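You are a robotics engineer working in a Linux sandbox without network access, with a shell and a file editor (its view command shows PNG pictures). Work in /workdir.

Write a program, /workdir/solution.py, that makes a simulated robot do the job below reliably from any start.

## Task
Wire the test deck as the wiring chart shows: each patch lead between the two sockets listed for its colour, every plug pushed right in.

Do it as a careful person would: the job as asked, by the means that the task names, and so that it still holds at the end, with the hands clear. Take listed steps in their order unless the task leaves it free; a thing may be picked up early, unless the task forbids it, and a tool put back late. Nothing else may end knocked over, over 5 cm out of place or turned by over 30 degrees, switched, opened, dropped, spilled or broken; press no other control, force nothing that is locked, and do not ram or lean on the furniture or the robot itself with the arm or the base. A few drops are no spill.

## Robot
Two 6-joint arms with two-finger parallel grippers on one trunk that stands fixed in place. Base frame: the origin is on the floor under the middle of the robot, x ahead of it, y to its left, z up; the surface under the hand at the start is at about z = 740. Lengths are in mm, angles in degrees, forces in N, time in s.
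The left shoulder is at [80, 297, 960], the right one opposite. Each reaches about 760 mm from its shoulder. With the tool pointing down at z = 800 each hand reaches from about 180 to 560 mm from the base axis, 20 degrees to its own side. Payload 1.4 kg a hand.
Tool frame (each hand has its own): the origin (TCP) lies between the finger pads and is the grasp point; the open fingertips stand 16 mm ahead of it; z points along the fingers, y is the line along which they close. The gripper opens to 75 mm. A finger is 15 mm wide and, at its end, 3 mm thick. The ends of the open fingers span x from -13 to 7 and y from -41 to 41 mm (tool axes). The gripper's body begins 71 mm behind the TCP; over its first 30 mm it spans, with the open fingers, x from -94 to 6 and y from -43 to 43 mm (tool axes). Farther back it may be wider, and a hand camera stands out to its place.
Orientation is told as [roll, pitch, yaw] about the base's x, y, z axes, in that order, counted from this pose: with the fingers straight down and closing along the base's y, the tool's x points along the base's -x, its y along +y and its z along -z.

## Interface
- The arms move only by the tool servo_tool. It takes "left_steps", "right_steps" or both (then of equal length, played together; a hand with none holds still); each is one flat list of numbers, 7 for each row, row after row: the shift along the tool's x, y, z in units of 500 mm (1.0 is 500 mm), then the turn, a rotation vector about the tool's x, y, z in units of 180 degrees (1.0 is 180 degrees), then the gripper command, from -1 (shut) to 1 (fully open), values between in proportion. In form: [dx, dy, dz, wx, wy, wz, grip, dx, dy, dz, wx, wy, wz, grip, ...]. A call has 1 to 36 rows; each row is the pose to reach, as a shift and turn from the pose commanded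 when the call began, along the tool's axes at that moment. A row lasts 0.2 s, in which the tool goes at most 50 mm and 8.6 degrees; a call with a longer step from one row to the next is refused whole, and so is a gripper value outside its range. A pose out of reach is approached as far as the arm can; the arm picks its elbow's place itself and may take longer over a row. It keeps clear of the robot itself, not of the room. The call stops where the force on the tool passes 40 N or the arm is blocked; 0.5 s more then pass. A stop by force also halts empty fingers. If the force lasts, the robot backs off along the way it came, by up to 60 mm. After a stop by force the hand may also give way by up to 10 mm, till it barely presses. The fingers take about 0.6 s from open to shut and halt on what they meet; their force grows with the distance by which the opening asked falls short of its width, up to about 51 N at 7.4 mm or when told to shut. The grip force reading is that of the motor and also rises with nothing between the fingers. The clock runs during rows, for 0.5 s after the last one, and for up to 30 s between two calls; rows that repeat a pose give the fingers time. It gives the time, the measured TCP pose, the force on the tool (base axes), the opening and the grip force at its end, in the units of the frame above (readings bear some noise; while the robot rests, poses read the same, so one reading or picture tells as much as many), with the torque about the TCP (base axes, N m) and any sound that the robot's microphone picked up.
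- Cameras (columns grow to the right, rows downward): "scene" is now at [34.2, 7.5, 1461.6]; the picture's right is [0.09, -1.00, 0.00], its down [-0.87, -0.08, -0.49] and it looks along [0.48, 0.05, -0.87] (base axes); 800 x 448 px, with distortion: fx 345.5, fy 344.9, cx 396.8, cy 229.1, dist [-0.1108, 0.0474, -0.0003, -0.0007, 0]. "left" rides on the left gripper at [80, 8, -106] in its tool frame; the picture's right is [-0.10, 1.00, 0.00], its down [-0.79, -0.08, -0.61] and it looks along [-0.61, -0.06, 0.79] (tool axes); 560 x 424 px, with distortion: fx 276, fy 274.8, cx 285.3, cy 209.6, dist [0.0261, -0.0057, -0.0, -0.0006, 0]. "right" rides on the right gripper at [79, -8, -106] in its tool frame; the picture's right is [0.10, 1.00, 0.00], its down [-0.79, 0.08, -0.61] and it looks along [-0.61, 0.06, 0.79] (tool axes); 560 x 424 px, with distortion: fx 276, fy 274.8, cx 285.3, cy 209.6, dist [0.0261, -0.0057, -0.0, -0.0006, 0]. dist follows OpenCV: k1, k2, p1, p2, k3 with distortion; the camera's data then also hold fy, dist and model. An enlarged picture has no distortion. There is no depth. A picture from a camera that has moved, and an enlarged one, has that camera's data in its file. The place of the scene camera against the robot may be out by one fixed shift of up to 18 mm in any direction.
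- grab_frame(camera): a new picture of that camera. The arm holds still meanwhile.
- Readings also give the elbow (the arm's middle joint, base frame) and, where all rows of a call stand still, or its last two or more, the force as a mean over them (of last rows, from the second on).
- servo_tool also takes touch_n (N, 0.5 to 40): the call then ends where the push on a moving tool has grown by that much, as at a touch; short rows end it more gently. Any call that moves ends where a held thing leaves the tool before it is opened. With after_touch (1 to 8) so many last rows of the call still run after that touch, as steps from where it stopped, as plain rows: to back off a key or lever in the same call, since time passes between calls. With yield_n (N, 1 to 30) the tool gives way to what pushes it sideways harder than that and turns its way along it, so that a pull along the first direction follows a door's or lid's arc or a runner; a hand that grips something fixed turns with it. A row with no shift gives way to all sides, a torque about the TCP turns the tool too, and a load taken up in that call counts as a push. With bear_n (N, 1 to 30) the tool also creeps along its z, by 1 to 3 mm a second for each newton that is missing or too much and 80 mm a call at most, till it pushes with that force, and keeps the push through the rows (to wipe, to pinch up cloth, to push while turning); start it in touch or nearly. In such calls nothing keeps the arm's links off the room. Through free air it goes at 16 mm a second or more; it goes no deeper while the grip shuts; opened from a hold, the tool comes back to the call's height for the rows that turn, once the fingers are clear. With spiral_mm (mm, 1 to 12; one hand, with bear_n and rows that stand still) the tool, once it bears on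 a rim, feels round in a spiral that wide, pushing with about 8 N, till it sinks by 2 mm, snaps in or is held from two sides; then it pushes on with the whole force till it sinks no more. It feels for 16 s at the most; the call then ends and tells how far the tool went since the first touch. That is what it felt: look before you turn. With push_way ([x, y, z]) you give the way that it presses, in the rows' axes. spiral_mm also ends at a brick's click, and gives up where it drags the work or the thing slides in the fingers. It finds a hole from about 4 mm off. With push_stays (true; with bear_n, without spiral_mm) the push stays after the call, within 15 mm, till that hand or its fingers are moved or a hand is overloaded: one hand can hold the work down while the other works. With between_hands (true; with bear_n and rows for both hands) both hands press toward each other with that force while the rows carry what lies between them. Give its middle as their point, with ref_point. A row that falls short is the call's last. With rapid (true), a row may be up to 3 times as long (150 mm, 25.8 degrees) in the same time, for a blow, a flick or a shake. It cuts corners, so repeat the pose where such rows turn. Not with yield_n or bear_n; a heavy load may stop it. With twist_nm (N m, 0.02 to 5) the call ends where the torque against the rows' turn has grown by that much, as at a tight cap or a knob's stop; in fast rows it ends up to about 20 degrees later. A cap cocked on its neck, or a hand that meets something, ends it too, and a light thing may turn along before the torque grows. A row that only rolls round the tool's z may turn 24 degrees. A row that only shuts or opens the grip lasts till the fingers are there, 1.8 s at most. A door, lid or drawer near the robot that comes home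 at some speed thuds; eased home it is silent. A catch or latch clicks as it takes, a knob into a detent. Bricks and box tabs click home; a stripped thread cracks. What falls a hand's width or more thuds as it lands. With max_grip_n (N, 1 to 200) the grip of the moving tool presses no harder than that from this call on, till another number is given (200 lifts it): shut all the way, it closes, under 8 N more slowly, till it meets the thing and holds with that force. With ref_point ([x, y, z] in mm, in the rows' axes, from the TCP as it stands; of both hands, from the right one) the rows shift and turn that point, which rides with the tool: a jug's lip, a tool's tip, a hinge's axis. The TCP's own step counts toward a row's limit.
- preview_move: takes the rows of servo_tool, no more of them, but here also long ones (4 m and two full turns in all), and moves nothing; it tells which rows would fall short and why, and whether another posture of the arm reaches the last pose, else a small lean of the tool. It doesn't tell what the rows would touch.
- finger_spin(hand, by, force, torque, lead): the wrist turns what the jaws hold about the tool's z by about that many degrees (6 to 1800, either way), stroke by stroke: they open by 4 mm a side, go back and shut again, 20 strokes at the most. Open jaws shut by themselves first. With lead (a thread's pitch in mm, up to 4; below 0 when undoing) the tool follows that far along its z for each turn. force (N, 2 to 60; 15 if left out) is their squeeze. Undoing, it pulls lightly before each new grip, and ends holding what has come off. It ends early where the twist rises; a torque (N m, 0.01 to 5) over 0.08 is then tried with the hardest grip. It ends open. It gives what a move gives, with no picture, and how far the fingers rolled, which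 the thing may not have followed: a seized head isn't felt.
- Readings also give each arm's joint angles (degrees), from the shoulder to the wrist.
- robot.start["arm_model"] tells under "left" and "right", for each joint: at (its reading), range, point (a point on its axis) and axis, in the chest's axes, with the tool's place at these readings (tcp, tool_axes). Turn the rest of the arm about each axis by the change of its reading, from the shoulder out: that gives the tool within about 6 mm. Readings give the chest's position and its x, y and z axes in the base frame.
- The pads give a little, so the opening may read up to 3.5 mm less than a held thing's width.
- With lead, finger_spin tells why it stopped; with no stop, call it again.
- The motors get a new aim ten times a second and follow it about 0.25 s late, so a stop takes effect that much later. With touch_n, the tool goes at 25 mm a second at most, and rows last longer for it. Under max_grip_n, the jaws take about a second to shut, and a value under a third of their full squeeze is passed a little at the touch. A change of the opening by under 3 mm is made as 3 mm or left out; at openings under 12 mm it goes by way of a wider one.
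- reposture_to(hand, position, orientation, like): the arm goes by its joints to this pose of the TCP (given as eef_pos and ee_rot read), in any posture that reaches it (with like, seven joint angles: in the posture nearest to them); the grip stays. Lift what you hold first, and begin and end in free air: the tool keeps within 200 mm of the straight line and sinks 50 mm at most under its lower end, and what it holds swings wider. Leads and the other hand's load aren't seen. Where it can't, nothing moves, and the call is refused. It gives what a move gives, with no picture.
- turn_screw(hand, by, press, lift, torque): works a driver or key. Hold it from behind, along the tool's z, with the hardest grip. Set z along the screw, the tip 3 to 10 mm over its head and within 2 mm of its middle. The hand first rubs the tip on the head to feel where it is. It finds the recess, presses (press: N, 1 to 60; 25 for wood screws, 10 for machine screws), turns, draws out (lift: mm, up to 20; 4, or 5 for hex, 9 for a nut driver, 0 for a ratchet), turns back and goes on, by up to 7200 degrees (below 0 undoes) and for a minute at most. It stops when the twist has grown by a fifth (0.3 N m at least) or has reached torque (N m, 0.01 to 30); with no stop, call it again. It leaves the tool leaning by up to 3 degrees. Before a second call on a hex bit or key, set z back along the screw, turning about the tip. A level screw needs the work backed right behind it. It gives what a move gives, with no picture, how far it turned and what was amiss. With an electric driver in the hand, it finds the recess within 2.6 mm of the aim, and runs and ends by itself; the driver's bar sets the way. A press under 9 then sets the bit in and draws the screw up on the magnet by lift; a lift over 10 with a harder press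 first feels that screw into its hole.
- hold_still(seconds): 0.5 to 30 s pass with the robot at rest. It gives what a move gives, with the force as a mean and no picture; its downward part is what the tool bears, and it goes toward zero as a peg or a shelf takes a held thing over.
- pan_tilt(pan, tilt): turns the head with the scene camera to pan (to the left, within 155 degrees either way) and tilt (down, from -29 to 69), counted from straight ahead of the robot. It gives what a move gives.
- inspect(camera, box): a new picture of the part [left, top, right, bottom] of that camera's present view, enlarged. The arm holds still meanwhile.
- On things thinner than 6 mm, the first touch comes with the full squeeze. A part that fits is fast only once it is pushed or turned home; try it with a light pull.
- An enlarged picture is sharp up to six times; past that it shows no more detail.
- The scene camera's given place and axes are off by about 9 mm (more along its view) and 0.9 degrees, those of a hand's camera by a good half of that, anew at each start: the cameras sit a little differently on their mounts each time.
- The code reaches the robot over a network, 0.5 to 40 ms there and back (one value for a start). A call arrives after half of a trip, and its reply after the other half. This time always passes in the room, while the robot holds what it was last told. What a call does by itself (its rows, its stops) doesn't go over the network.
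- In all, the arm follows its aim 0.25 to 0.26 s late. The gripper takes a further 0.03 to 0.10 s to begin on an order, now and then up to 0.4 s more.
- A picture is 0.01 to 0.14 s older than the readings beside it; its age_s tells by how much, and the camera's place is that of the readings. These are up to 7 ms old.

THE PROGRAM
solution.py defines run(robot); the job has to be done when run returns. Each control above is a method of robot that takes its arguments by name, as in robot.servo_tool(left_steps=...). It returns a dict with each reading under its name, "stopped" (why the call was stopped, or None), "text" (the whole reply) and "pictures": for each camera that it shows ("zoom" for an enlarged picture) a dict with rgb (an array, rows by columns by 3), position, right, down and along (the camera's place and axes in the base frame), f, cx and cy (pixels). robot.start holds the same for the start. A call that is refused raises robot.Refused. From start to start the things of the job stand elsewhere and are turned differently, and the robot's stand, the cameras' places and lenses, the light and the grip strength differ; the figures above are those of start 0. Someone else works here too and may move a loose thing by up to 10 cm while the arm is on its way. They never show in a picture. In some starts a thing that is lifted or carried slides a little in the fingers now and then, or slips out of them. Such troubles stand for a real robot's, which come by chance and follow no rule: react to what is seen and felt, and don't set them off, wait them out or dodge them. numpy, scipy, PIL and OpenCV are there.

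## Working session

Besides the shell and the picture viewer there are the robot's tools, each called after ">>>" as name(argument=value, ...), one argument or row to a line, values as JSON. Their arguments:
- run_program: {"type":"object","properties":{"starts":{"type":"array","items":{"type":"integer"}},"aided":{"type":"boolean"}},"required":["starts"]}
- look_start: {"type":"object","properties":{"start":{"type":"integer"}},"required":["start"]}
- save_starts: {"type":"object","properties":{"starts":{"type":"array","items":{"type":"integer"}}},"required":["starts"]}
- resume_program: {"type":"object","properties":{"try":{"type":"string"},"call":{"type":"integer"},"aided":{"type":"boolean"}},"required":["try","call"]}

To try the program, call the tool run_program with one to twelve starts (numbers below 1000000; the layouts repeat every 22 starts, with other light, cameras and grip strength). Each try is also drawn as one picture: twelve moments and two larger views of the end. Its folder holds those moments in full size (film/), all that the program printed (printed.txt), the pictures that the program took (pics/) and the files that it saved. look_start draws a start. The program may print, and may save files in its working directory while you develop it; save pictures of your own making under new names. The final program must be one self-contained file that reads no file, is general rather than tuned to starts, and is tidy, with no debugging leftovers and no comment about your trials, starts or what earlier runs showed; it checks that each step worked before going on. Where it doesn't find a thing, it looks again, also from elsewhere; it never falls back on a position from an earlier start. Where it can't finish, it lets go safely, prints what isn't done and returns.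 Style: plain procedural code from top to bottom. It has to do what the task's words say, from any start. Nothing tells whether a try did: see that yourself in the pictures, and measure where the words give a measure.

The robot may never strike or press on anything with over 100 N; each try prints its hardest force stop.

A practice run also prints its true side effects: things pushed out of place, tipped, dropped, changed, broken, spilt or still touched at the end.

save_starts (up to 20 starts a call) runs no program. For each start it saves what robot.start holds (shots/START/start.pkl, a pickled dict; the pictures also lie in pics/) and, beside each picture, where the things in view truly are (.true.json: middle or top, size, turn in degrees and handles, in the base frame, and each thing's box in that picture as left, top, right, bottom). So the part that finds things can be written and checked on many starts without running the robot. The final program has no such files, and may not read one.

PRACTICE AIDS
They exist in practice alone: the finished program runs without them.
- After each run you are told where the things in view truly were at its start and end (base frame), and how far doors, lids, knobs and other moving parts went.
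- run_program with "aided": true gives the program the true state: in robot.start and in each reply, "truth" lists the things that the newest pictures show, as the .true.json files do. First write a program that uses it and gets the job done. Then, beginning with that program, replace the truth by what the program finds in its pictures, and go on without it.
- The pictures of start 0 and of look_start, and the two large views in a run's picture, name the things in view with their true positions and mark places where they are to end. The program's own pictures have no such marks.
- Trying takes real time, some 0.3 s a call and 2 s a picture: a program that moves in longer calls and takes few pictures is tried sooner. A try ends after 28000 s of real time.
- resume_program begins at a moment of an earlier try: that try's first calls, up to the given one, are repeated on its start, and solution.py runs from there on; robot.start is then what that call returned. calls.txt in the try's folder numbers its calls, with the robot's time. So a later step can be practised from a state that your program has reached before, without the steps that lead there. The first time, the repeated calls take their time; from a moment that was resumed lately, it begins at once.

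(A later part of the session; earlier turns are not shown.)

```bash
cd /workdir; cat dev/p_dbg.py dev/p_run.py dev/mk.sh; cat dev/sm.py; free -m; nproc; ls runs | tail -15
```

```text
import pickle, time, sys
np.set_printoptions(precision=1, suppress=True, linewidth=250)
LOG = []
def log(*a):
    line = " ".join("%.2f" % x if isinstance(x, (float, np.floating)) else str(x) for x in a).replace("np.float64", "").replace("np.int64", "").replace("array", "")
    with open("log.txt", "a") as f: f.write(line + "\n")
def tracelog(*a):
    with open("trace.txt", "a") as f: f.write(" ".join(str(x) for x in a) + "\n")
def trace(rows, options):
    r = S.now
    with open("rows.pkl", "ab") as f: pickle.dump((S.robot.n, rows, options, {k: v for k, v in r.items() if k not in ("pictures", "truth")}), f)
    with open("trace.txt", "a") as f:
        for h in rows:
            p, R = pose(h)
            f.write("#%d t%.1f r%.0f %s n%d %s p%s e%s F%s op%.1f gf%.0f %s %s %s\n" % (S.robot.n, r["time_s"], time.time() - S.t0, h[0], len(rows[h]), sys._getframe(3).f_code.co_name, p, Rotation.from_matrix(R @ FINGERS_DOWN).as_euler("xyz", degrees=True),
                    np.array(r[h + "_contact_force"]), r[h + "_opening"], r[h + "_gripper_force"], {k: v for k, v in options.items() if k != "push_way"} or "", (r["stopped"] or "")[:110], (r.get("heard") or "") + "".join(" SHORT " + l[-90:] for l in r["text"].split("\n") if "out of reach" in l)))
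class Counted:
    def __init__(s, robot, n=0): s.robot, s.n, s.start, s.Refused = robot, n, robot.start, robot.Refused
    def __getattr__(s, name):
        def call(**kw):
            s.n += 1
            return getattr(s.robot, name)(**kw)
        return call
def dump(name, thing):
    pickle.dump(thing, open("%s.pkl" % name, "wb"))
def save_state(name):
    dump(name, {**{k: v for k, v in vars(S).items() if k not in ("robot", "now", "failed")}, "failed": [], "n": S.robot.n})
def load_state(robot, path):
    d = pickle.load(open(path, "rb")); vars(S).update(d); S.robot = Counted(robot, d["n"]); S.now = robot.start; S.t0 = time.time()
def true_plugs(colour):
    """truth in my world frame: (body middle, pin direction)"""
    out = []
    for t in getattr(S, "truth", None) or []:
        if t["name"] == colour + " banana plug":
            a, b = np.radians(t.get("yaw", 0) - 90), np.radians(t.get("tilt", 0))
            d = np.array([np.cos(a) * np.sin(b), np.sin(a) * np.sin(b), -np.cos(b)])
            Rb = turn("z", S.base[3])
            out.append((Rb @ (np.array(t["centre"]) - 4 * d - [400, 0, 0]) + [400, 0, 0] + S.base[:3], Rb @ d))
    return out
def held_truth(hand, colour):
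    p, R = pose(hand)
    return [(R.T @ (c - p), np.degrees(np.arccos((R.T @ d)[2]))) for c, d in true_plugs(colour) if length(c - p) < 40]
def held_log(hand, views, angle, held, sides=()):
    log("   held prior", angle, "->", held.angle, "centre", held.tip - 29 * held.way, "x", S.fit[0], "score", S.fit[1], "truth", held_truth(hand, S.colour))
    name = "held_%03d_%s" % (S.robot.n, S.colour)
    dump(name, dict(views=[placed(v, np.zeros(3), np.eye(3), S.errors[hand][12:]) for v in views], prior=angle, truth=held_truth(hand, S.colour), sides=sides, hand=hand))
    for n, v in enumerate(sides): cv2.imwrite(name.replace("held", "side%d" % n) + ".jpg", v["rgb"][:, :, ::-1])
    im = views[1]["rgb"][:, :, ::-1].copy()
    for p in S.fit[2]: cv2.circle(im, tuple(int(round(v)) for v in p), 1, (0, 255, 0), -1)
    cv2.imwrite(name + ".jpg", im)
def held_snap(hand, tag):
    v = tool_view(hand, [200, 92, 380, 227])
    name = "%s_%03d_%s" % (tag, S.robot.n, S.colour)
    dump(name, placed(v, np.zeros(3), np.eye(3), S.errors[hand][12:]))
    cv2.imwrite(name + ".jpg", v["rgb"][:, :, ::-1])
def overview(name):
    v = scene_views(on_deck([[x, y, 0] for x in (-240, 150) for y in (-380, 380)]), 1, 1)[0]
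    cv2.imwrite(name + ".jpg", v["rgb"][:, :, ::-1])
def fit_log(tag, view, count, *a):
    log("   " + tag, "#%d" % S.robot.n, *a)
    name = "%s_%04d_%s" % (tag, S.robot.n, S.colour)
    if SAVE: dump(name, {**view, "rgb": cv2.imencode(".jpg", view["rgb"], [1, 97])[1]})
    im = view["rgb"][:, :, ::-1].copy()
    for p in np.vstack(S.dots[-count:]): cv2.circle(im, tuple(int(round(v)) for v in p), 2, (0, 255, 0), -1)
    cv2.imwrite(name + ".jpg", im)
SAVE = False


def run(robot):
    S.robot, S.now, S.white, S.mount, S.seated, S.failed = robot, robot.start, {}, {}, set(), []
    S.robot, S.t0 = Counted(robot), time.time()  #DBG
    S.errors, S.base = dict.fromkeys(SIDE, USUAL_ERRORS), np.zeros(4)
    S.opening, S.lag = dict.fromkeys(SIDE, 75), dict.fromkeys(SIDE, np.zeros(6))
    for tilt in (58, 52, 64):
        with suppress(Setback):
            move({hand: [rest_pose(hand)] for hand in SIDE})
            if survey(tilt) and calibrate():
                break
    else:
        print("Nothing is wired: the deck or its chart couldn't be made out.")
        return
    log("calls", S.robot.n, time.time() - S.t0, "deck", S.deck_origin, bearing(S.deck_axes[:, 0]))  #DBG
    for _ in range(3):
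        if _: break  #DBG
        for colour in lead_order():
            if not S.seated >= set(S.wiring[colour]):
                wire(colour)
                with suppress(Setback):
                    S.seated -= empty_sockets()
                overview("o_%04d_%s" % (S.robot.n, colour))  #DBG
    log("END", "calls", S.robot.n, time.time() - S.t0, "missing", sorted(n + 1 for n in set(range(16)) - S.seated))  #DBG
    for colour, sockets in S.wiring.items():
        for socket in set(sockets) - S.seated:
            print(f"Not done: the {colour} lead isn't in socket {socket + 1}.")
#!/bin/bash
cd /workdir; f=""; for n in base deck chart plugs arm setup held work "$@"; do if [ -f dev/p_$n.py ]; then f="$f dev/p_$n.py"; else f="$f dev/$n.py"; fi; done
cat $f > solution.py; python3 -c "import ast;ast.parse(open('solution.py').read())"; wc -l solution.py
import sys,re,glob
num=lambda l:[float(x) for x in re.findall(r'-?\d+\.?\d*',l)]
# one line per step
args=[a for a in sys.argv[1:] if not a.startswith('-')]; only='-b' in sys.argv
for d in sorted(sum([glob.glob(f'runs/{a}*') for a in args],[])):
    out=[];cur='';head='';n_ok=0
    for l in open(f'{d}/log.txt'):
        if l.startswith('calls'): head=' '.join(l.split()[4:]).replace('772. ]','')
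        elif re.match(r'[a-z]+ t=',l):
            if cur: out.append(cur)
            w=l.split(); n=num(l.split('cost')[-1])
            cur=f'{w[0][:3]} {w[2]} '+('UNPLUG' if 'UNPLUG' in l else f'{w[3][0]}{w[4]}{"" if w[5]=="0" else "r"+w[5]}{"b" if w[6]=="True" else ""}{"" if w[7]=="True" else "X"}{"C" if "cords" in l else ""} c{n[0]:.0f}({n[1]:.0f},{n[2]:.0f},w{n[3]:.0f})')
        elif l.startswith('   side'): n=num(l); cur+=f' |{n[1]:.0f},{n[2]:.0f},{n[3]:.0f}'+(f'q{n[4]*100:.0f}' if n[4]<.38 else '')
        elif l.startswith('   pin'): cur+=' p%.1f'%num(l)[0]
        elif l.startswith('   regrip'): cur+=' RG'
        elif l.startswith('   aim'): cur+=' >'
        elif l.startswith('   feel'): cur+='f'
        elif l.startswith('   pull'): cur+='^'
        elif l.startswith('   push') and not l.startswith('   push 2 '): cur+='!' if 'snap' in l else '.'
        elif l.startswith('SETBACK'): cur+=' SB'+' '.join(l.split()[2:])[:48]
        elif l.startswith('END'): head+=' '+' '.join(l.split()[2:])
    out.append(cur)
    keep=[c for c in out if not only or 'SB' in c or 'UNPLUG' in c or c.count('>')>1 or c.count('|')>2 or 'RG' in c]
    print('==',d[5:],head,f'steps {len(out)}'); print('\n'.join(keep))
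               total        used        free      shared  buff/cache   available
Mem:            3984         364        3324          13         536        3620
Swap:              0           0           0
2
027_start37
027_start38
027_start39
028_start37
029_start37
030_start37
031_start34
031_start35
031_start36
031_start37
031_start38
031_start40
031_start41
031_start42
031_start43
```

```bash
cd /workdir; python3 dev/sm.py 031
```

```text
== 031_start34 [438. 62. 772.] -0.43 1734 7072.06 missing [8] steps 33
pur #70 l12r15 c16(184,321,w166) |-4,6,103 p3.1 RG |0,6,7 >.!
pur #125 r12 c5(-126,-34,w202) |11,13,81 p2.6 RG |2,6,10 >..!
red #182 l0 c0(-76,278,w204) |1,8,91 p2.6 |1,7,6 >.!
red #230 l12 c7(-131,172,w148) |7,5,82 p2.7 RG |1,5,8 >.!
yel #283 r0X c40(-129,-294,w156)
yel #303 l0 c0(-147,-51,w114) |1,10,90 p2.6 |1,9,8 >f.!
yel #351 l-24r15 c43(-106,128,w78) |-2,6,76 p2.7 |-0,8,10 >...!
gre #412 r12r-15 c17(181,-356,w196) SB#420 the right hand can't reach [ 614. -294. 798
gre #436 r0r-15 c6(-120,-170,w270) |-3,6,89 p2.9 |-3,11,11 p2.7 RG |-2,4,10 >ff. >f..!
gre #514 r12r15 c10(-60,-215,w212) |-5,11,103 p2.7 RG |-1,6,10 >ff. >ff.! SB#572 the right hand can't reach [473. 30. 861.]
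whi #586 r0X c40(-39,-294,w176)
whi #617 r0X c40(-154,-335,w250)
whi #638 l0 c6(-172,-111,w126) |2,9,90 p2.9 |2,8,9 >.!
whi #687 l0 c5(-117,307,w168) |2,10,102 p2.7 |1,7,8 >f..!
blu #748 l0X c42(-63,328,w176)
blu #769 l0X c40(-130,193,w92)
blu #790 r-12 c27(-107,-42,w310) |-0,10,78 p2.7 |5,7,10 >ff. >ff. |5,7,10 >f.!
blu #870 r0 c0(-58,-220,w158) |6,6,80 p2.9 RG |-3,12,12 p2.9 RG |-1,6,12 >ff. SB#935 the hand's camera couldn't make out the dec
blu #948 UNPLUG RG^^^ |0,6,13 >ff. >ff. |0,6,13 >ff. >ff.!
blu #1027 r0 c0(-127,-227,w168) |1,5,95 p2.9 |-1,5,11 >ff. SB#1070 the hand's camera couldn't make out the de
blu #1083 UNPLUG RG^^^^ |2,7,31 p2.7 |1,7,10 >ff. >ff. |1,7,10 >.!
blu #1162 UNPLUG RG^^^ |2,7,12 >ff. >ff. |2,7,12 >ff. >f.!
bla #1252 l12 c4(132,279,w168) |-1,5,102 p2.7 |-4,8,9 >!
bla #1301 l0 c1(-104,272,w152) |2,8,89 p2.7 |5,6,7 SB#1331 the hand's camera couldn't make out the de
bla #1344 l-12 c9(-77,256,w62) |1,5,82 p2.7 |0,6,9 SB#1374 the hand's camera couldn't make out the de
bla #1387 l0 c0(-90,242,w240) |2,6,89 p2.9 |-3,6,9 SB#1418 the hand's camera couldn't make out the de
bla #1432 UNPLUG RG^^ |-1,5,10 >.!
bla #1464 UNPLUG RG^^ |1,5,10 >!
bla #1495 l12r-15 c9(-121,143,w224) |-4,7,101 p2.7 |-3,13,9 p2.6 RG |0,7,10 SB#1544 the hand's camera couldn't make out the de
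bla #1557 l0 c0(-64,214,w236) |2,8,92 p2.9 |-2,8,9 >!
ora #1614 r12X c43(152,-254,w194)
ora #1635 l0 c6(-164,-37,w74) |1,8,90 p2.7 |-0,7,8 >ff.!
ora #1685 l12 c13(-122,146,w148) |4,5,88 p2.9 RG |0,9,10 >ff.!
== 031_start35 [431.7 -38.5  -0.83 1541 5437.14 missing [2, 8, 11] steps 34
pur #70 l24X c52(194,334,w182)
pur #91 r0 c5(-154,-10,w262) |1,8,91 p2.6 |3,6,10 >f.!
pur #141 r0 c8(-92,-245,w258) |9,10,81 p2.6 RG |2,4,6 SB#177 the right hand can't reach [486. -12. 825.]
pur #190 r0 c1(-136,-214,w268) |7,8,77 p2.9 RG |-2,7,7 >..!
red #245 l0 c0(-143,180,w188) |1,5,90 p2.6 |-2,6,8 >.!
red #293 l0 c0(-92,257,w54) |1,6,90 p2.9 |-2,6,11 >. >.....^^^^^^ SB#352 its plug is stuck
red #362 UNPLUG RG^^^ SB#372 a move was stopped
red #398 l0bX c56(-60,266,w2)
red #419 l0 c14(-146,-54,w208) SB#430 a move was stopped
red #440 l0 c0(-80,238,w160) SB#453 a move was stopped
red #472 l0bX c50(-94,260,w12)
red #493 l12 c14(-132,-37,w128) SB#506 a move was stopped
yel #520 r0 c0(-132,-259,w198) |0,9,91 p2.6 |-0,9,10 >ff. >.!
yel #581 r0 c0(-144,-160,w204) |6,7,81 p2.6 RG |-0,9,10 >.!
gre #646 r12 c3(130,-356,w176) |-2,8,102 p2.9 |-2,11,12 SB#684 something is in the left hand's way
gre #698 r0 c6(-167,-96,w254) |2,5,92 p2.9 |1,5,10 >.!
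gre #746 r0 c5(-99,-261,w148) |2,6,90 p2.6 |3,3,10 >.!
whi #797 r0X c40(-6,-244,w162)
whi #818 r0X c42(-130,-219,w272)
whi #839 l0 c6(-156,20,w68) |0,10,91 p2.6 |1,9,6 >.!
whi #890 l0 c24(-122,244,w208) SB#898 its plug isn't between the fingers
whi #908 l-12 c44(-119,240,w206) |-0,4,78 p2.9 |2,2,11 >.!
blu #967 l0X c41(-73,350,w168)
blu #988 r0 c0(-138,22,w292) |0,7,90 p2.6 |0,6,10 >.!
blu #1037 r0 c0(-109,-270,w172) |1,6,90 p2.6 |-1,6,10 SB#1068 the hand's camera couldn't make out the de
blu #1081 r0 c0(-110,-276,w270) |1,6,89 p2.6 |-1,7,12 SB#1111 the hand's camera couldn't make out the de
blu #1124 r0 c0(-96,-279,w132) |1,6,90 p2.6 |-2,7,11 SB#1155 the hand's camera couldn't make out the de
blu #1168 r0 c0(-100,-265,w108) |4,8,112 p2.6 RG |-0,5,12 SB#1202 the hand's camera couldn't make out the de
blu #1215 r0 c0(-103,-266,w110) |4,8,111 p3.1 RG |-3,7,12 SB#1250 the hand's camera couldn't make out the de
blu #1263 r0 c0(-116,-251,w258) |4,9,87 p2.6 RG |-4,9,11 SB#1297 the hand's camera couldn't make out the de
bla #1323 l12 c3(113,275,w190) |-3,8,103 p2.6 |-2,10,10 >!
bla #1369 l0 c0(-114,270,w146) |1,8,89 p2.6 |-0,6,10 >.!
ora #1419 r0 c3(18,-242,w106) |1,7,91 p2.6 |-0,8,11 >ff. >ff!
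ora #1478 r12 c28(-86,-203,w274) |-6,3,102 p2.6 RG |3,3,11 >ff. >f.!
== 031_start36 [429.4 34.  -0.19 steps 10
pur #70 l12 c20(141,350,w188) |-1,2,101 p2.7 |-4,4,12 >.!
pur #121 r12 c9(-127,-30,w192) |9,17,86q34 p3.0 RG |-0,6,10 >.!
red #184 l0 c0(16,312,w206) |-0,8,90 p2.7 |-3,9,11 >!
red #230 l-12r15 c9(-54,239,w56) |-4,4,78 p2.9 |-5,9,10 >f.!
yel #279 r0 c0(-131,-393,w192) |1,6,91 p2.6 |-1,6,11 >ff. >f!
yel #339 r0 c0(-103,-230,w274) |1,6,90 p2.6 |-1,8,9 >.!
gre #399 r12r15 c19(179,-410,w160) SB#403 the right hand can't reach [ 605. -384. 771
gre #422 r24X c52(196,-361,w160)
gre #442 r0 c0(-131,-171,w272) |1,6,90 p2.9 |3,4,9 >ff. >f.!
gre #503 r12 c8(-107,-192,w198) |-1,7,101 p2.6
== 031_start37 [366.9 -27.6  0.68 1345 5718.69 missing [3, 8] steps 30
pur #70 l12X c46(210,336,w152)
pur #101 l0X c45(-140,276,w82)
pur #122 r0 c14(-121,17,w296) |1,5,90 p2.9 |-1,5,12 >..!
pur #173 r0r15 c21(-69,-204,w150) |-2,5,90 p2.9 |-2,7,13 >f.!
red #223 l-12 c3(-107,298,w166) |-0,6,78 p2.9 |-2,6,11 >..!
red #271 l12 c3(-78,237,w78) |-1,4,101 p2.9 |-3,6,12 >.!
yel #319 r0 c0(-85,-365,w168) |0,4,91 p3.2 |-2,6,13 >ff. >ff. |-2,5,13 >ff. >ff. |-2,6,13 >..!
yel #429 r0r15 c8(-58,-225,w202) |-2,7,88 p2.9 |-1,9,12 >.!
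gre #487 r12 c3(174,-370,w158) |-2,6,102 p3.2 |-1,9,11 >!
gre #533 r0r15 c7(-87,-239,w216) |-2,8,89 p2.9 |-2,10,13 >ff. >f..!
whi #597 r0X c40(-10,-274,w188)
whi #618 r0X c42(-132,-219,w268)
whi #639 r0X c44(-133,-223,w264)
whi #660 l12 c23(-120,-19,w58) |-2,8,102 p3.2 |-1,10,8q34 >ff. >f..!
whi #724 UNPLUG RG^^ |-0,2,11 >..!
whi #757 UNPLUG RG^^ |-0,6,11 >..!
whi #790 UNPLUG RG^^ |1,5,13 >ff. >.....^^ |1,1,16 >!
whi #856 UNPLUG RG^^ |0,4,11 >..!
blu #902 l-24X c52(-138,318,w188)
blu #923 r0 c7(-140,16,w250) |1,8,90 p2.9 |0,8,11 >.!
blu #972 r-12r15 c11(-114,-328,w304) |-2,6,90 p2.9 |-3,9,13 SB#1003 the hand's camera couldn't make out the de
blu #1016 r-12 c3(-109,-320,w174) |0,6,84 p3.2 |-1,6,13 SB#1046 the hand's camera couldn't make out the de
blu #1060 r0bX c63(-81,-292,w12)
blu #1078 r-12bX c53(-138,-321,w316)
blu #1096 r-12bX c53(-135,-320,w318)
blu #1114 r-12bX c53(-132,-319,w326)
bla #1145 l0 c0(109,257,w174) |1,5,91 p3.2 |-3,6,10 >.!
bla #1192 l0 c0(-71,305,w150) |2,6,92 p3.2 |-2,6,10 >..!
ora #1251 r0 c7(100,-292,w210) |1,7,92 p3.2 |-1,7,12 >..!
ora #1299 r12r-15 c17(-90,-209,w288) |-2,6,100 p2.9 |-3,10,13 >f.!
== 031_start38 [372.9 -86.8  -0.42 1248 5116.67 missing [] steps 28
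pur #68 l0X c40(135,347,w210)
pur #89 l12X c43(-132,337,w64)
pur #110 r12r15 c14(-139,89,w298) |-4,11,102 p2.6 RG |-1,6,10 >ff. >ff.!
pur #178 r12 c7(-122,-192,w244) |-1,7,102 p2.6 |-1,8,11 >ff. >ff. |-1,8,10 >f.!
red #260 l0 c0(-50,250,w184) |1,6,90 p2.6 |-2,6,12 >.!
red #307 UNPLUG RG^^ |1,6,12 >.!
red #339 UNPLUG RG^^ |0,6,12 >.!
red #372 UNPLUG RG^^ |2,4,12 >.!
red #407 l-12r-15 c28(-142,109,w198) |-2,10,75 p2.6 |1,10,11 >..!
yel #458 r0 c0(6,-264,w174) |1,9,89 p2.6 |0,9,10 >!
yel #504 UNPLUG RG^^ |3,6,13 >!
yel #535 UNPLUG RG^^ |1,5,10 >!
yel #566 UNPLUG RG^^ |0,6,11 >!
yel #597 r24r15X c72(-122,-122,w228)
yel #615 r0 c0(-133,-240,w262) |1,7,89 p3.0 |1,8,8 >.!
gre #675 r12 c3(208,-333,w158) |-6,7,103 p2.6 RG |-2,7,9 >.!
gre #729 UNPLUG RG^^^ |1,6,12 >.!
gre #762 r24r15X c74(-121,-157,w228)
gre #780 r0 c0(-111,-236,w260) |1,9,90 p2.6 |2,8,8 >f.!
whi #830 r0 c0(-75,-286,w148) |0,10,91 p2.6 |2,10,11 >!
whi #878 r0 c0(-142,7,w262) |1,6,89 p3.0 |-2,8,12 >.!
blu #926 l0X c42(-4,384,w150)
blu #947 r0 c0(-145,78,w256) |1,10,85 p3.0 |1,9,5 >.!
blu #996 r0 c0(-84,-270,w246) |1,9,90 p2.6 |-2,9,5 >.!
bla #1055 l0 c0(24,329,w198) |2,7,90 p2.6 |-1,6,9 >ff.!
bla #1104 l0 c0(-34,299,w118) |1,4,91 p3.0 |-1,3,9 >..!
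ora #1155 r0 c9(-16,-219,w112) |1,8,91 p2.6 |-1,9,10 >!
ora #1201 r0 c0(-44,-260,w282) |7,8,76 p10.4 RG |-1,8,8 >!
== 031_start40 [432. 47.9  -0.36 1486 5517.66 missing [] steps 31
pur #70 l36X c66(225,270,w186)
pur #90 r0 c0(-148,-181,w246) |2,7,91 p3.0 |1,6,13 >.!
pur #137 UNPLUG RG^^ |1,4,13 >ff.!
pur #174 l12 c3(-132,-16,w140) |5,8,87 p3.0 RG |-2,8,13 >.!
red #227 l0 c0(-43,265,w190) |1,6,90 p2.9 |-2,6,12 >.!
red #274 l0 c1(-151,189,w162) |5,5,75 p2.9 RG |-2,6,13 >f..!
yel #338 r0X c40(-2,-396,w156)
yel #359 l0 c0(-138,-38,w86) |1,9,89 p2.9 |1,7,11 >!
yel #407 l12 c3(-128,127,w148) |-1,4,101 p3.1 |-1,4,11 >.!
gre #467 r0 c0(79,-336,w92) |-1,7,92 p3.1 |1,7,13 >ff.!
gre #519 r0 c2(-91,-296,w242) |1,11,90 p2.9 RG |1,7,13 >ff. >f.!
whi #586 l12 c36(-118,-233,w150) SB#595 the left hand can't reach [ 313. -190. 817.
whi #604 l12 c36(-120,-234,w156) SB#612 something is in the left hand's way
whi #622 r0X c40(-137,-269,w148)
whi #642 l0 c0(-135,-41,w92) |0,12,90 p2.9 RG |-2,7,11 >..!
whi #695 l0 c3(-95,261,w150) |8,6,73 p2.9 RG |2,6,10 >..!
blu #758 l0X c42(-106,352,w178)
blu #779 r0 c2(-150,-61,w292) |0,10,91 p3.1 |2,8,12 >ff. >ff. |1,8,13 >ff. >ff. |1,8,13 >.!
blu #892 r0 c0(-86,-247,w134) |1,7,91 p2.9 |1,5,13 SB#922 the hand's camera couldn't make out the dec
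blu #935 r0 c0(-134,-287,w282) |1,9,90 p2.9 |1,8,13 SB#965 the hand's camera couldn't make out the dec
blu #978 r0 c0(-125,-294,w302) |1,8,90 p3.0 |2,6,13 SB#1008 the hand's camera couldn't make out the de
blu #1021 r-12 c6(-114,-289,w322) |0,8,81 p3.0 |1,8,13 SB#1051 the hand's camera couldn't make out the de
blu #1064 r-12r15 c17(-114,-289,w334) |-4,8,83 p3.1 |-4,12,14 p2.9 RG |2,6,13 SB#1112 the hand's camera couldn't make out the de
blu #1124 r0 c1(-129,-335,w140) |3,5,87 p3.0 |1,3,14 >f..!
bla #1186 l12 c3(155,262,w184) |-1,8,103 p3.3 |-2,10,11 >.!
bla #1237 l0 c0(-118,216,w194) |2,8,90 p2.9 |3,4,11 SB#1267 the hand's camera couldn't make out the de
bla #1280 l0 c0(-102,264,w82) |2,6,90 p2.9 |-3,5,10 >..!
ora #1340 r24X c52(166,-220,w200)
ora #1361 l0 c8(-159,-34,w82) |0,10,90 p2.9 |-0,9,11 >!
ora #1408 UNPLUG RG^^ |1,5,11 >!
ora #1440 l12r15 c24(-111,146,w102) |-1,3,92 p2.9 |-4,6,12 >..!
== 031_start41 [469.9 90.2  0.39 steps 26
pur #70 l24r15X c64(133,334,w162)
pur #91 r0 c0(-163,-226,w234) |2,8,92 p3.0 |-1,9,12 SB#120 the right hand can't reach [519. -25. 842.]
pur #135 r0 c0(-130,-220,w288) |2,5,92 p3.0 |-0,6,11 SB#165 the right hand can't reach [519. -24. 838.]
pur #180 r0 c0(-138,-143,w172) |2,7,92 p3.0 |-1,7,13 SB#210 the right hand can't reach [519. -25. 840.]
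pur #225 r0 c0(-157,-157,w204) |1,6,90 p3.0 |-1,7,11 SB#254 the right hand can't reach [519. -25. 839.]
pur #269 l12 c8(-136,-102,w130) |1,3,119 p11.5 |0,-2,9 p3.0 RG |-3,4,9 >..!
pur #336 r0r-15 c25(-109,-12,w324) |-1,4,81 p3.0 |-1,4,11 SB#363 the right hand can't reach [518. -24. 837.]
pur #376 r12 c17(-153,-7,w262) |-2,8,101 p3.0 |-0,11,12 SB#403 the right hand can't reach [518. -24. 843.]
red #419 l0 c3(-133,268,w148) |1,5,91 p3.0 |-3,6,10 >!
red #466 l0 c4(-125,201,w140) |8,6,71 p3.0 RG |-2,6,10 >..!
yel #521 r0X c40(-140,-317,w150)
yel #541 l0 c6(-142,-134,w140) |0,7,90 p3.0 |-0,7,10 >..!
yel #590 l12 c7(-125,130,w150) SB#598 its plug isn't between the fingers
yel #611 l0 c2(-153,132,w122) |7,6,77 p3.0 RG |-1,8,10 >f.!
gre #677 r12X c44(113,-373,w174) SB#688 the right hand can't reach [ 587. -282. 809
gre #707 r12X c43(104,-375,w176)
gre #728 l0 c6(-165,-78,w74) |0,8,88 p3.0 |-1,8,10 >!
gre #774 l12 c12(-127,25,w148) |-1,6,94 p3.0 |-3,8,11 SB#801 the left hand can't reach [516. 31. 841.]
gre #814 l0 c6(-158,42,w78) |1,6,88 p3.0 |-0,4,10 SB#841 the left hand can't reach [518. 29. 837.]
gre #853 l0 c0(-130,39,w86) |4,7,84 p3.3 RG |-2,10,13 SB#884 the left hand can't reach [516. 31. 843.]
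gre #896 l0r15 c26(-109,27,w72) |0,7,80 p3.0 |-1,7,9 SB#923 the left hand can't reach [518. 29. 840.]
gre #935 UNPLUG RG^^ |0,1,12 >!
whi #971 r0X c40(-30,-321,w168)
whi #992 l0 c0(-162,-108,w86) |0,10,89 p3.0 |-1,10,10 >.!
whi #1040 UNPLUG RG^^^ |0,5,11 >..!
whi #1074 UNPLUG RG^^^
== 031_start42 [480.3 23.9  -0.99 2057 7669.55 missing [3, 4, 5, 10] steps 47
pur #70 l24X c52(159,376,w182)
pur #92 r0 c0(-166,-167,w232) |2,7,89 p2.6 |-1,7,11 >f..!
pur #143 l12 c9(-133,-77,w146) |5,10,87 p2.6 RG |-0,5,11 SB#175 the left hand can't reach [528. 50. 838.]
pur #187 l0 c0(-133,-13,w96) |6,6,74 p2.9 RG |-2,8,11 SB#219 the left hand can't reach [527. 51. 841.]
pur #232 l12r15 c31(-113,-8,w152) |5,15,86 p2.6 RG |0,6,10 SB#266 the left hand can't reach [528. 49. 839.]
pur #279 l0r15 c16(-111,-13,w56) |2,6,73 p2.6 |3,3,11 SB#306 the left hand can't reach [530. 46. 836.]
pur #318 l-12 c26(-107,-15,w48) |0,7,76 p2.6 |-1,8,11 SB#346 the left hand can't reach [528. 50. 840.]
pur #359 l24X c73(-108,-14,w180)
red #380 l0 c0(-136,194,w178) |1,7,90 p2.6 |-1,7,11 >!
red #428 l0 c0(-151,248,w86) |2,3,90 p2.9 |-4,3,11 >..!
yel #481 r0X c44(-35,-343,w210)
yel #502 l0r15 c22(-109,2,w56) |3,9,73 p2.6 |3,6,11 >..!
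yel #551 UNPLUG RG^^ |2,2,9 >!
yel #583 l0 c0(-150,18,w98) |0,7,91 p2.9 |-1,7,11 SB#610 the left hand can't reach [527. 6. 839.]
yel #622 l-12 c3(-113,50,w24) |0,2,76 p2.9 |1,1,9 SB#649 the left hand can't reach [528. 5. 834.]
yel #661 l12 c3(-125,73,w178) |-1,9,101 p2.6 |-2,9,11 SB#688 the left hand can't reach [527. 7. 842.]
yel #701 l12 c8(-122,46,w198) |-6,14,100 p2.6 RG |-2,9,13 SB#732 the left hand can't reach [526. 8. 842.]
yel #745 UNPLUG RG^^ |0,3,13 >!
gre #792 r12 c3(106,-350,w174) |-4,8,103 p2.6 |-2,12,11 p2.6 RG |-2,5,12 >ff. >ff. |-2,5,11 >ff!
gre #892 r0 c6(-111,-282,w226) |0,13,76 p2.6 RG |3,5,11 SB#923 the right hand can't reach [528. -41. 838.]
gre #935 r0 c9(-142,-273,w266) |1,14,67 p2.6 RG |-0,7,12 SB#966 the right hand can't reach [526. -38. 840.]
gre #979 r0 c9(-142,-259,w262) |2,16,90q32 p4.6 RG |-4,6,19 >f...^^ |1,-3,105q31 p6.1 RG |-1,6,11q31 SB#1056 the right hand can't reach [544. -47. 818.
gre #1069 r0 c1(-138,-220,w252) |5,7,82 p2.6 RG |-2,11,12 SB#1101 the right hand can't reach [526. -37. 843.
gre #1113 r0 c0(-123,-231,w290) |2,6,87 p2.6 |-1,7,12 >ff. >..!
whi #1185 r0X c59(-198,-295,w90)
whi #1216 r0X c41(-141,-288,w176)
whi #1260 r0XC c61(28,-464,w144) SB#1262 it wasn't where it had been seen
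whi #1296 r-12XC c61(-283,-476,w72) SB#1298 it wasn't where it had been seen
whi #1332 r0XC c62(11,-464,w144) SB#1334 it wasn't where it had been seen
whi #1368 l0bXC c78(-279,608,w48) SB#1370 it wasn't where it had been seen
whi #1404 r0XC c61(-281,-571,w96) SB#1406 it wasn't where it had been seen
whi #1440 r0r15XC c65(96,-479,w84) SB#1442 it wasn't where it had been seen
blu #1455 l0X c40(-89,342,w204)
blu #1476 r0 c17(-133,-56,w288) SB#1487 a move was stopped
blu #1498 r0r-15 c27(-117,-182,w286) SB#1509 a move was stopped
blu #1520 r12 c3(-128,-148,w224) |-1,8,101 p2.6 |-2,11,11 >.!
blu #1570 r0 c16(-140,-246,w266) |0,4,82 p2.6 |-1,5,12 >ff. >ff..!
bla #1645 l12 c3(120,287,w204) |-5,9,102 p2.6 RG |-1,6,11 >.!
bla #1698 l0 c1(-76,266,w138) |2,7,92 p2.6 |-2,6,10 >.!
ora #1759 r12 c3(99,-269,w198) |-3,4,101 p2.6 |-3,10,12 >ff. >f.!
ora #1821 r0 c6(-132,-207,w282) SB#1825 it wasn't where it had been seen
ora #1835 r-12 c39(-132,-207,w282) SB#1837 it wasn't where it had been seen
ora #1847 r12 c63(-132,-207,w282) SB#1855 its plug isn't between the fingers
ora #1865 UNPLUG RG^^^ |0,5,13 >f. >ff. |0,5,13 >f. >ff.!
ora #1944 r-12 c3(-120,-172,w294) SB#1952 its plug isn't between the fingers
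ora #1965 UNPLUG RG^^^ |1,5,13 >.!
ora #1998 r0 c0(-135,-142,w280) |-3,10,90 p2.9 |2,11,11 >ff. >f.!
== 031_start43 [432.7 18.1  0.22 1152 4402.61 missing [] steps 22
pur #70 l24X c61(189,351,w172)
pur #91 l0 c0(-139,53,w98) |1,5,90 p2.8 |-1,6,6 SB#124 the left hand can't reach [488. 45. 827.]
pur #140 l0 c0(-134,20,w82) |1,6,89 p2.5 |-0,5,9 >.!
pur #189 UNPLUG RG^^^ |-0,2,11 >.!
pur #225 UNPLUG RG^^^ |2,3,11 >.!
pur #261 r0r-15 c6(-116,-12,w278) |-3,10,89 p2.5 |0,11,10 p2.5 RG |1,5,12 >.!
red #327 l0 c1(-96,270,w164) |2,7,90 p2.5 |-2,7,12 >ff.!
red #376 l0 c0(-72,235,w62) |1,5,90 p2.5 |-1,4,8 >.!
yel #425 r0 c0(4,-269,w168) |-2,6,92 p2.5 |-2,10,9 >.!
yel #472 r0 c3(-90,-249,w224) |6,11,77 p2.8 RG |-1,10,11 >f.!
gre #537 r12 c3(131,-335,w174) |-3,6,104 p2.8 |-3,10,10 >.!
gre #587 r0 c4(-79,-289,w246) |0,11,91 p2.8 RG |0,6,10 >.!
whi #640 r0X c40(-127,-249,w186)
whi #660 l0 c6(-155,6,w74) |2,6,91 p2.5 |-1,6,12 >ff. >ff. |-1,6,12 >.!
whi #738 l0 c2(-108,236,w110) |1,9,91 p2.8 |1,8,9 >ff.!
blu #791 l0X c43(-20,380,w158)
blu #812 r0 c6(-165,-55,w250) |-8,7,118 p2.5 RG |4,-2,10 p2.8 RG |-3,5,10 >.!
blu #881 r0 c1(-97,-290,w218) |0,4,91 p2.8 |-2,6,11 >f.!
bla #941 l0 c0(22,325,w226) |2,9,90 p2.5 |-1,7,8 >!
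bla #987 l12 c3(-96,240,w146) |1,6,100 p2.5 |-3,7,9 >..!
ora #1047 r12 c3(126,-288,w192) |-6,7,104 p2.8 RG |-1,5,10 >f..!
ora #1101 r12r-15 c29(-85,-204,w280) |-4,6,101 p2.8 RG |-1,7,11 >f..!
```

```bash
cd /workdir; grep -n -A14 "^blu.* #790\|^blue.*#790" runs/031_start34/log.txt | head -5; awk '/^blue t=.* #790/,/^blue t=.* #870/' runs/031_start34/log.txt | cut -c1-150; awk '/^blue t=.* #779/,/^blue t=.* #892/' runs/031_start40/log.txt | cut -c1-150
```

```text
268:blue t=1359 #790 right -12 0 False True find_plugs cost 27.39 [-106.7  -41.9] 310
269-   plugs blue 0.93 327,23 w312 c0.00 | 0.15 280,66 w144 c0.02
270-   plugs blue 0.98 328,23 w310 c0.00 | 0.19 281,63 w148 c0.00 | 0.14 298,52 w138 c0.00
271-   down [-1.  -1.7 -4.7]
272-   grip 10.70 55.10
blue t=1359 #790 right -12 0 False True find_plugs cost 27.39 [-106.7  -41.9] 310
   plugs blue 0.93 327,23 w312 c0.00 | 0.15 280,66 w144 c0.02
   plugs blue 0.98 328,23 w310 c0.00 | 0.19 281,63 w148 c0.00 | 0.14 298,52 w138 c0.00
   down [-1.  -1.7 -4.7]
   grip 10.70 55.10
   side #806 [-0.1  9.8 78. ] 0.45 [-2.6 -1.8 -1. ] 0.49
   pin 2.70 [-2.1  0.5  0.7]
   turned 2.70 11.60 5.30 [-3.2, -1.5, 0.5] [-0.9  0.2  0. ]
   side #819 [ 4.6  7.2 10. ] 0.48 [-3.2 -2.2 -1. ] 0.50
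   socket 7 [ 0.4 -1.  -0.7] [-0.   0.3  0.2]
   own #824 [ 0.   0.  -2.6  0.   0. ] 0.44
   aim [-0.4 -0.4  3.1] -20 32.36
   in [-0.3  0.6  2.2] [1.5, 1.0, 4.6]
   feel [0.3 0.5 2.1] [-1.4, -0.6, 1.2]
   feel [ 1.7 -0.5  2.3] [-0.7, -0.1, 2.8]
   push 14 [ 1.3 -0.9  1.6] [-0.2, -1.3, 14.4] None
   push 2 [ 1.6 -1.   2.5] [-0.3, -0.1, 3.3] None
   socket 6 [-0.   1.   0.2] [-0.1  0.   0.2]
   own #835 [ 0.   0.  -0.7  0.   0. ] 0.44
   aim [-0.2  0.7  3.2] -20 32.65
   in [0.2 0.7 2. ] [1.9, 2.3, 3.6]
   feel [ 0.6 -0.6  2.1] [-1.1, -1.2, 2.6]
   feel [ 2.4 -1.3  2.3] [-0.1, -1.5, 2.3]
   push 14 [ 1.1 -1.2  1.4] [-0.2, 0.0, 14.2] None
   push 2 [ 1.4 -1.3  2.1] [0.3, 0.1, 4.3] None
   side #849 [ 4.8  7.  10. ] 0.48 [-2.8 -1.6 -1. ] 0.49
   socket 14 [-0.2 -0.4 -0.3] [ 0.   0.  -0.1]
   own #854 [ 0.   0.6 -1.6  0.   0. ] 0.40
   aim [ 0.5 -0.7  5.2] 50 32.49
   in [0.6 0.2 1.1] [-0.8, 0.5, 2.0]
   feel [-1.2  1.4 -2.5] [-2.5, -1.6, 0.1]
   push 14 [-2.4  0.7 -9.8] [-1.3, -0.6, 12.9] None
   push 23 [ -1.9   0.9 -16. ] [-2.8, -1.5, 22.5] snap
   push 2 [ -2.    0.5 -14.7] [0.1, -0.2, 4.1] None
   open [0.9, 0.3, -0.5]
   plugs blue 0.98 377,-157 w158 c0.00 | 0.27 420,-166 w216 c0.00 | 0.22 449,-146 w42 c0.04
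blue t=1540 #870 right 0 0 False True find_plugs cost 0.07 [ -58.4 -219.6] 158
blue t=1333 #779 right 0 0 False True find_plugs cost 2.37 [-150.1  -61.4] 292
   plugs blue 0.92 278,-10 w292 c0.09
   plugs blue 0.97 277,-10 w292 c0.10
   down [-1.4 -2.9 -1.8]
   grip 10.90 57.70
   side #795 [ 0.2 10.2 91. ] 0.43 [ 2.4 -0.  -2.5] 0.49
   pin 3.10 [0.6 1.6 0.4]
   turned 2.90 11.50 5.20 [-3.0, 0.5, 0.8] [0.2 0.7 1.2]
   side #808 [ 1.5  8.3 12. ] 0.49 [ 1.6 -1.  -2.5] 0.49
   socket 10 [ 0.5 -1.3 -0.3] [-0.2  0.3  0.3]
   own #813 [ 0.   0.  -1.6  0.  -1. ] 0.43
   aim [-0.2 -1.3  3.5] -20 30.96
   in [0.9 1.8 1.7] [0.2, 0.6, 4.4]
   feel [0.7 2.  1.8] [0.2, -0.2, 2.7]
   feel [1.9 1.2 1.7] [-0.9, -1.4, 3.5]
   push 14 [1.7 0.9 0.2] [-2.2, -0.8, 13.7] None
   push 2 [2.1 0.8 1.6] [-0.2, 0.0, 4.7] None
   socket 10 [ 1.  -1.3  0.6] [-0.1  0.4  0.1]
   own #825 [0.  0.1 0.  0.  0. ] 0.42
   aim [-0.3 -1.1  3. ] -20 30.92
   in [1.  1.1 0.9] [-0.9, 0.2, 2.2]
   feel [1.3 0.8 0.8] [-2.3, -0.8, 2.9]
   feel [0.6 0.7 0.6] [-2.4, -1.8, 2.3]
   push 14 [ 1.1  0.2 -0.9] [-2.5, -1.9, 15.4] None
   push 2 [ 1.4 -0.3  0.4] [-0.3, -1.8, 4.6] None
   side #838 [ 1.3  8.1 13. ] 0.49 [ 2.4  0.2 -2.5] 0.49
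   socket 17 [-0.3  1.4 -0.6] [ 0.1 -0.2  0.1]
   own #843 [ 0.   0.  -2.8  0.  -1. ] 0.37
   aim [-0.4  0.4  4.8] 50 31.39
   in [1.6 0.8 3.1] [1.0, 0.8, 7.4]
   feel [ 1.3 -0.5  3.3] [-0.6, -0.2, 1.7]
   feel [ 1.7 -1.8  3.2] [-3.0, -2.2, 2.6]
   push 14 [2.2 0.6 1.8] [-4.0, -2.0, 14.1] None
   push 2 [2.4 0.7 3. ] [-1.2, -0.6, 5.2] None
   socket 16 [ 0.7 -0.1  0. ] [ 0.2  0.1 -0.2]
   own #856 [0.  0.3 0.1 0.  0. ] 0.41
   aim [-0.7  0.1  4.2] 50 31.10
   in [ 1.3 -0.3  2.3] [-0.9, 0.1, 4.5]
   feel [ 1.3 -0.4  2.5] [0.1, -0.1, 1.9]
   feel [ 2.  -1.1  2.5] [0.1, -0.2, 4.0]
   push 14 [1.8 1.4 1.2] [-0.9, -2.0, 14.6] None
   push 2 [2.1 0.5 2.4] [0.1, 0.5, 4.3] None
   side #871 [ 1.3  8.3 13. ] 0.49 [ 2.  -0.4 -2.5] 0.49
   socket 8 [ 0.5 -1.4 -0.7] [-0.1  0.2  0.3]
   own #876 [ 0.  -0.4 -1.9  0.  -1. ] 0.41
   aim [-0.2 -0.6  2.7] -50 30.95
   in [-2.1  0.1 -2.2] [1.8, 2.0, 3.8]
   push 14 [-1.4  1.8 -9.3] [-1.6, -1.1, 12.5] None
   push 23 [ -1.2   2.  -15.7] [-3.1, -3.6, 21.6] snap
   push 2 [ -0.9   1.5 -13.5] [-0.3, 0.5, 4.9] None
   open [-0.5, 0.0, 0.5]
   plugs blue 0.93 344,-198 w134 c0.00 | 0.25 377,-220 w192 c0.00 | 0.25 395,-215 w196 c0.00
blue t=1607 #892 right 0 0 False True find_plugs cost 0.00 [ -85.9 -247. ] 134
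```

```bash
cd /workdir; cat dev/mont.py; ls runs/031_start34 | grep -E "_(08[0-9][0-9]|8[0-9][0-9])_blue"; ls runs/031_start40 | grep -E "_(08[0-9][0-9]|8[0-9][0-9])_blue"
```

```text
import sys,cv2,numpy as np
d=sys.argv[1]; cols=int(sys.argv[2]); w=int(sys.argv[3]); ims=[]
for n in sys.argv[4:]:
    im=cv2.imread(f'{d}/{n}.png' if not n.endswith('.png') and not n.endswith('.jpg') else (n if n.startswith('/') else f'{d}/{n}'))
    if im is None: print('missing',n); continue
    im=cv2.resize(im,(w,int(im.shape[0]*w/im.shape[1])),interpolation=cv2.INTER_AREA)
    cv2.putText(im,n.split('/')[-1],(4,14),0,.5,(0,255,255),1); ims.append(im)
rows=[]
for i in range(0,len(ims),cols):
    r=ims[i:i+cols]; H=max(x.shape[0] for x in r)
    r=[np.pad(x,((0,H-x.shape[0]),(0,0),(0,0))) for x in r]+[np.zeros((H,w,3),np.uint8)]*(cols-len(r))
    rows.append(np.hstack(r))
cv2.imwrite('/workdir/dev/v.png',np.vstack(rows))
deck_0823_blue.pkl
deck_0834_blue.pkl
deck_0853_blue.pkl
f_0866_blue.jpg
in_831_blue.jpg
in_831_blue.pkl
in_843_blue.jpg
in_843_blue.pkl
in_862_blue.jpg
in_862_blue.pkl
own_0824_blue.jpg
own_0835_blue.jpg
own_0854_blue.jpg
pin_811_blue.jpg
pin_811_blue.pkl
pin_889_blue.jpg
pin_889_blue.pkl
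side_0806_blue.jpg
side_0819_blue.jpg
side_0849_blue.jpg
side_0883_blue.jpg
turned_814_blue.jpg
turned_814_blue.pkl
turned_897_blue.jpg
turned_897_blue.pkl
deck_0812_blue.pkl
deck_0824_blue.pkl
deck_0842_blue.pkl
deck_0855_blue.pkl
deck_0875_blue.pkl
f_0888_blue.jpg
in_821_blue.jpg
in_821_blue.pkl
in_833_blue.jpg
in_833_blue.pkl
in_852_blue.jpg
in_852_blue.pkl
in_865_blue.jpg
in_865_blue.pkl
in_884_blue.jpg
in_884_blue.pkl
own_0813_blue.jpg
own_0825_blue.jpg
own_0843_blue.jpg
own_0856_blue.jpg
own_0876_blue.jpg
pin_800_blue.jpg
pin_800_blue.pkl
side_0808_blue.jpg
side_0838_blue.jpg
side_0871_blue.jpg
turned_803_blue.jpg
turned_803_blue.pkl
```

```bash
cd /workdir; R=/workdir/runs; python3 dev/mont.py x 4 480 $R/031_start34/own_0824_blue.jpg $R/031_start34/in_831_blue.jpg $R/031_start34/own_0835_blue.jpg $R/031_start34/in_843_blue.jpg $R/031_start40/own_0813_blue.jpg $R/031_start40/in_821_blue.jpg $R/031_start40/own_0843_blue.jpg $R/031_start40/in_852_blue.jpg $R/031_start40/own_0856_blue.jpg $R/031_start40/in_865_blue.jpg $R/031_start40/own_0876_blue.jpg $R/031_start40/in_884_blue.jpg
```

```text
(no output)
```

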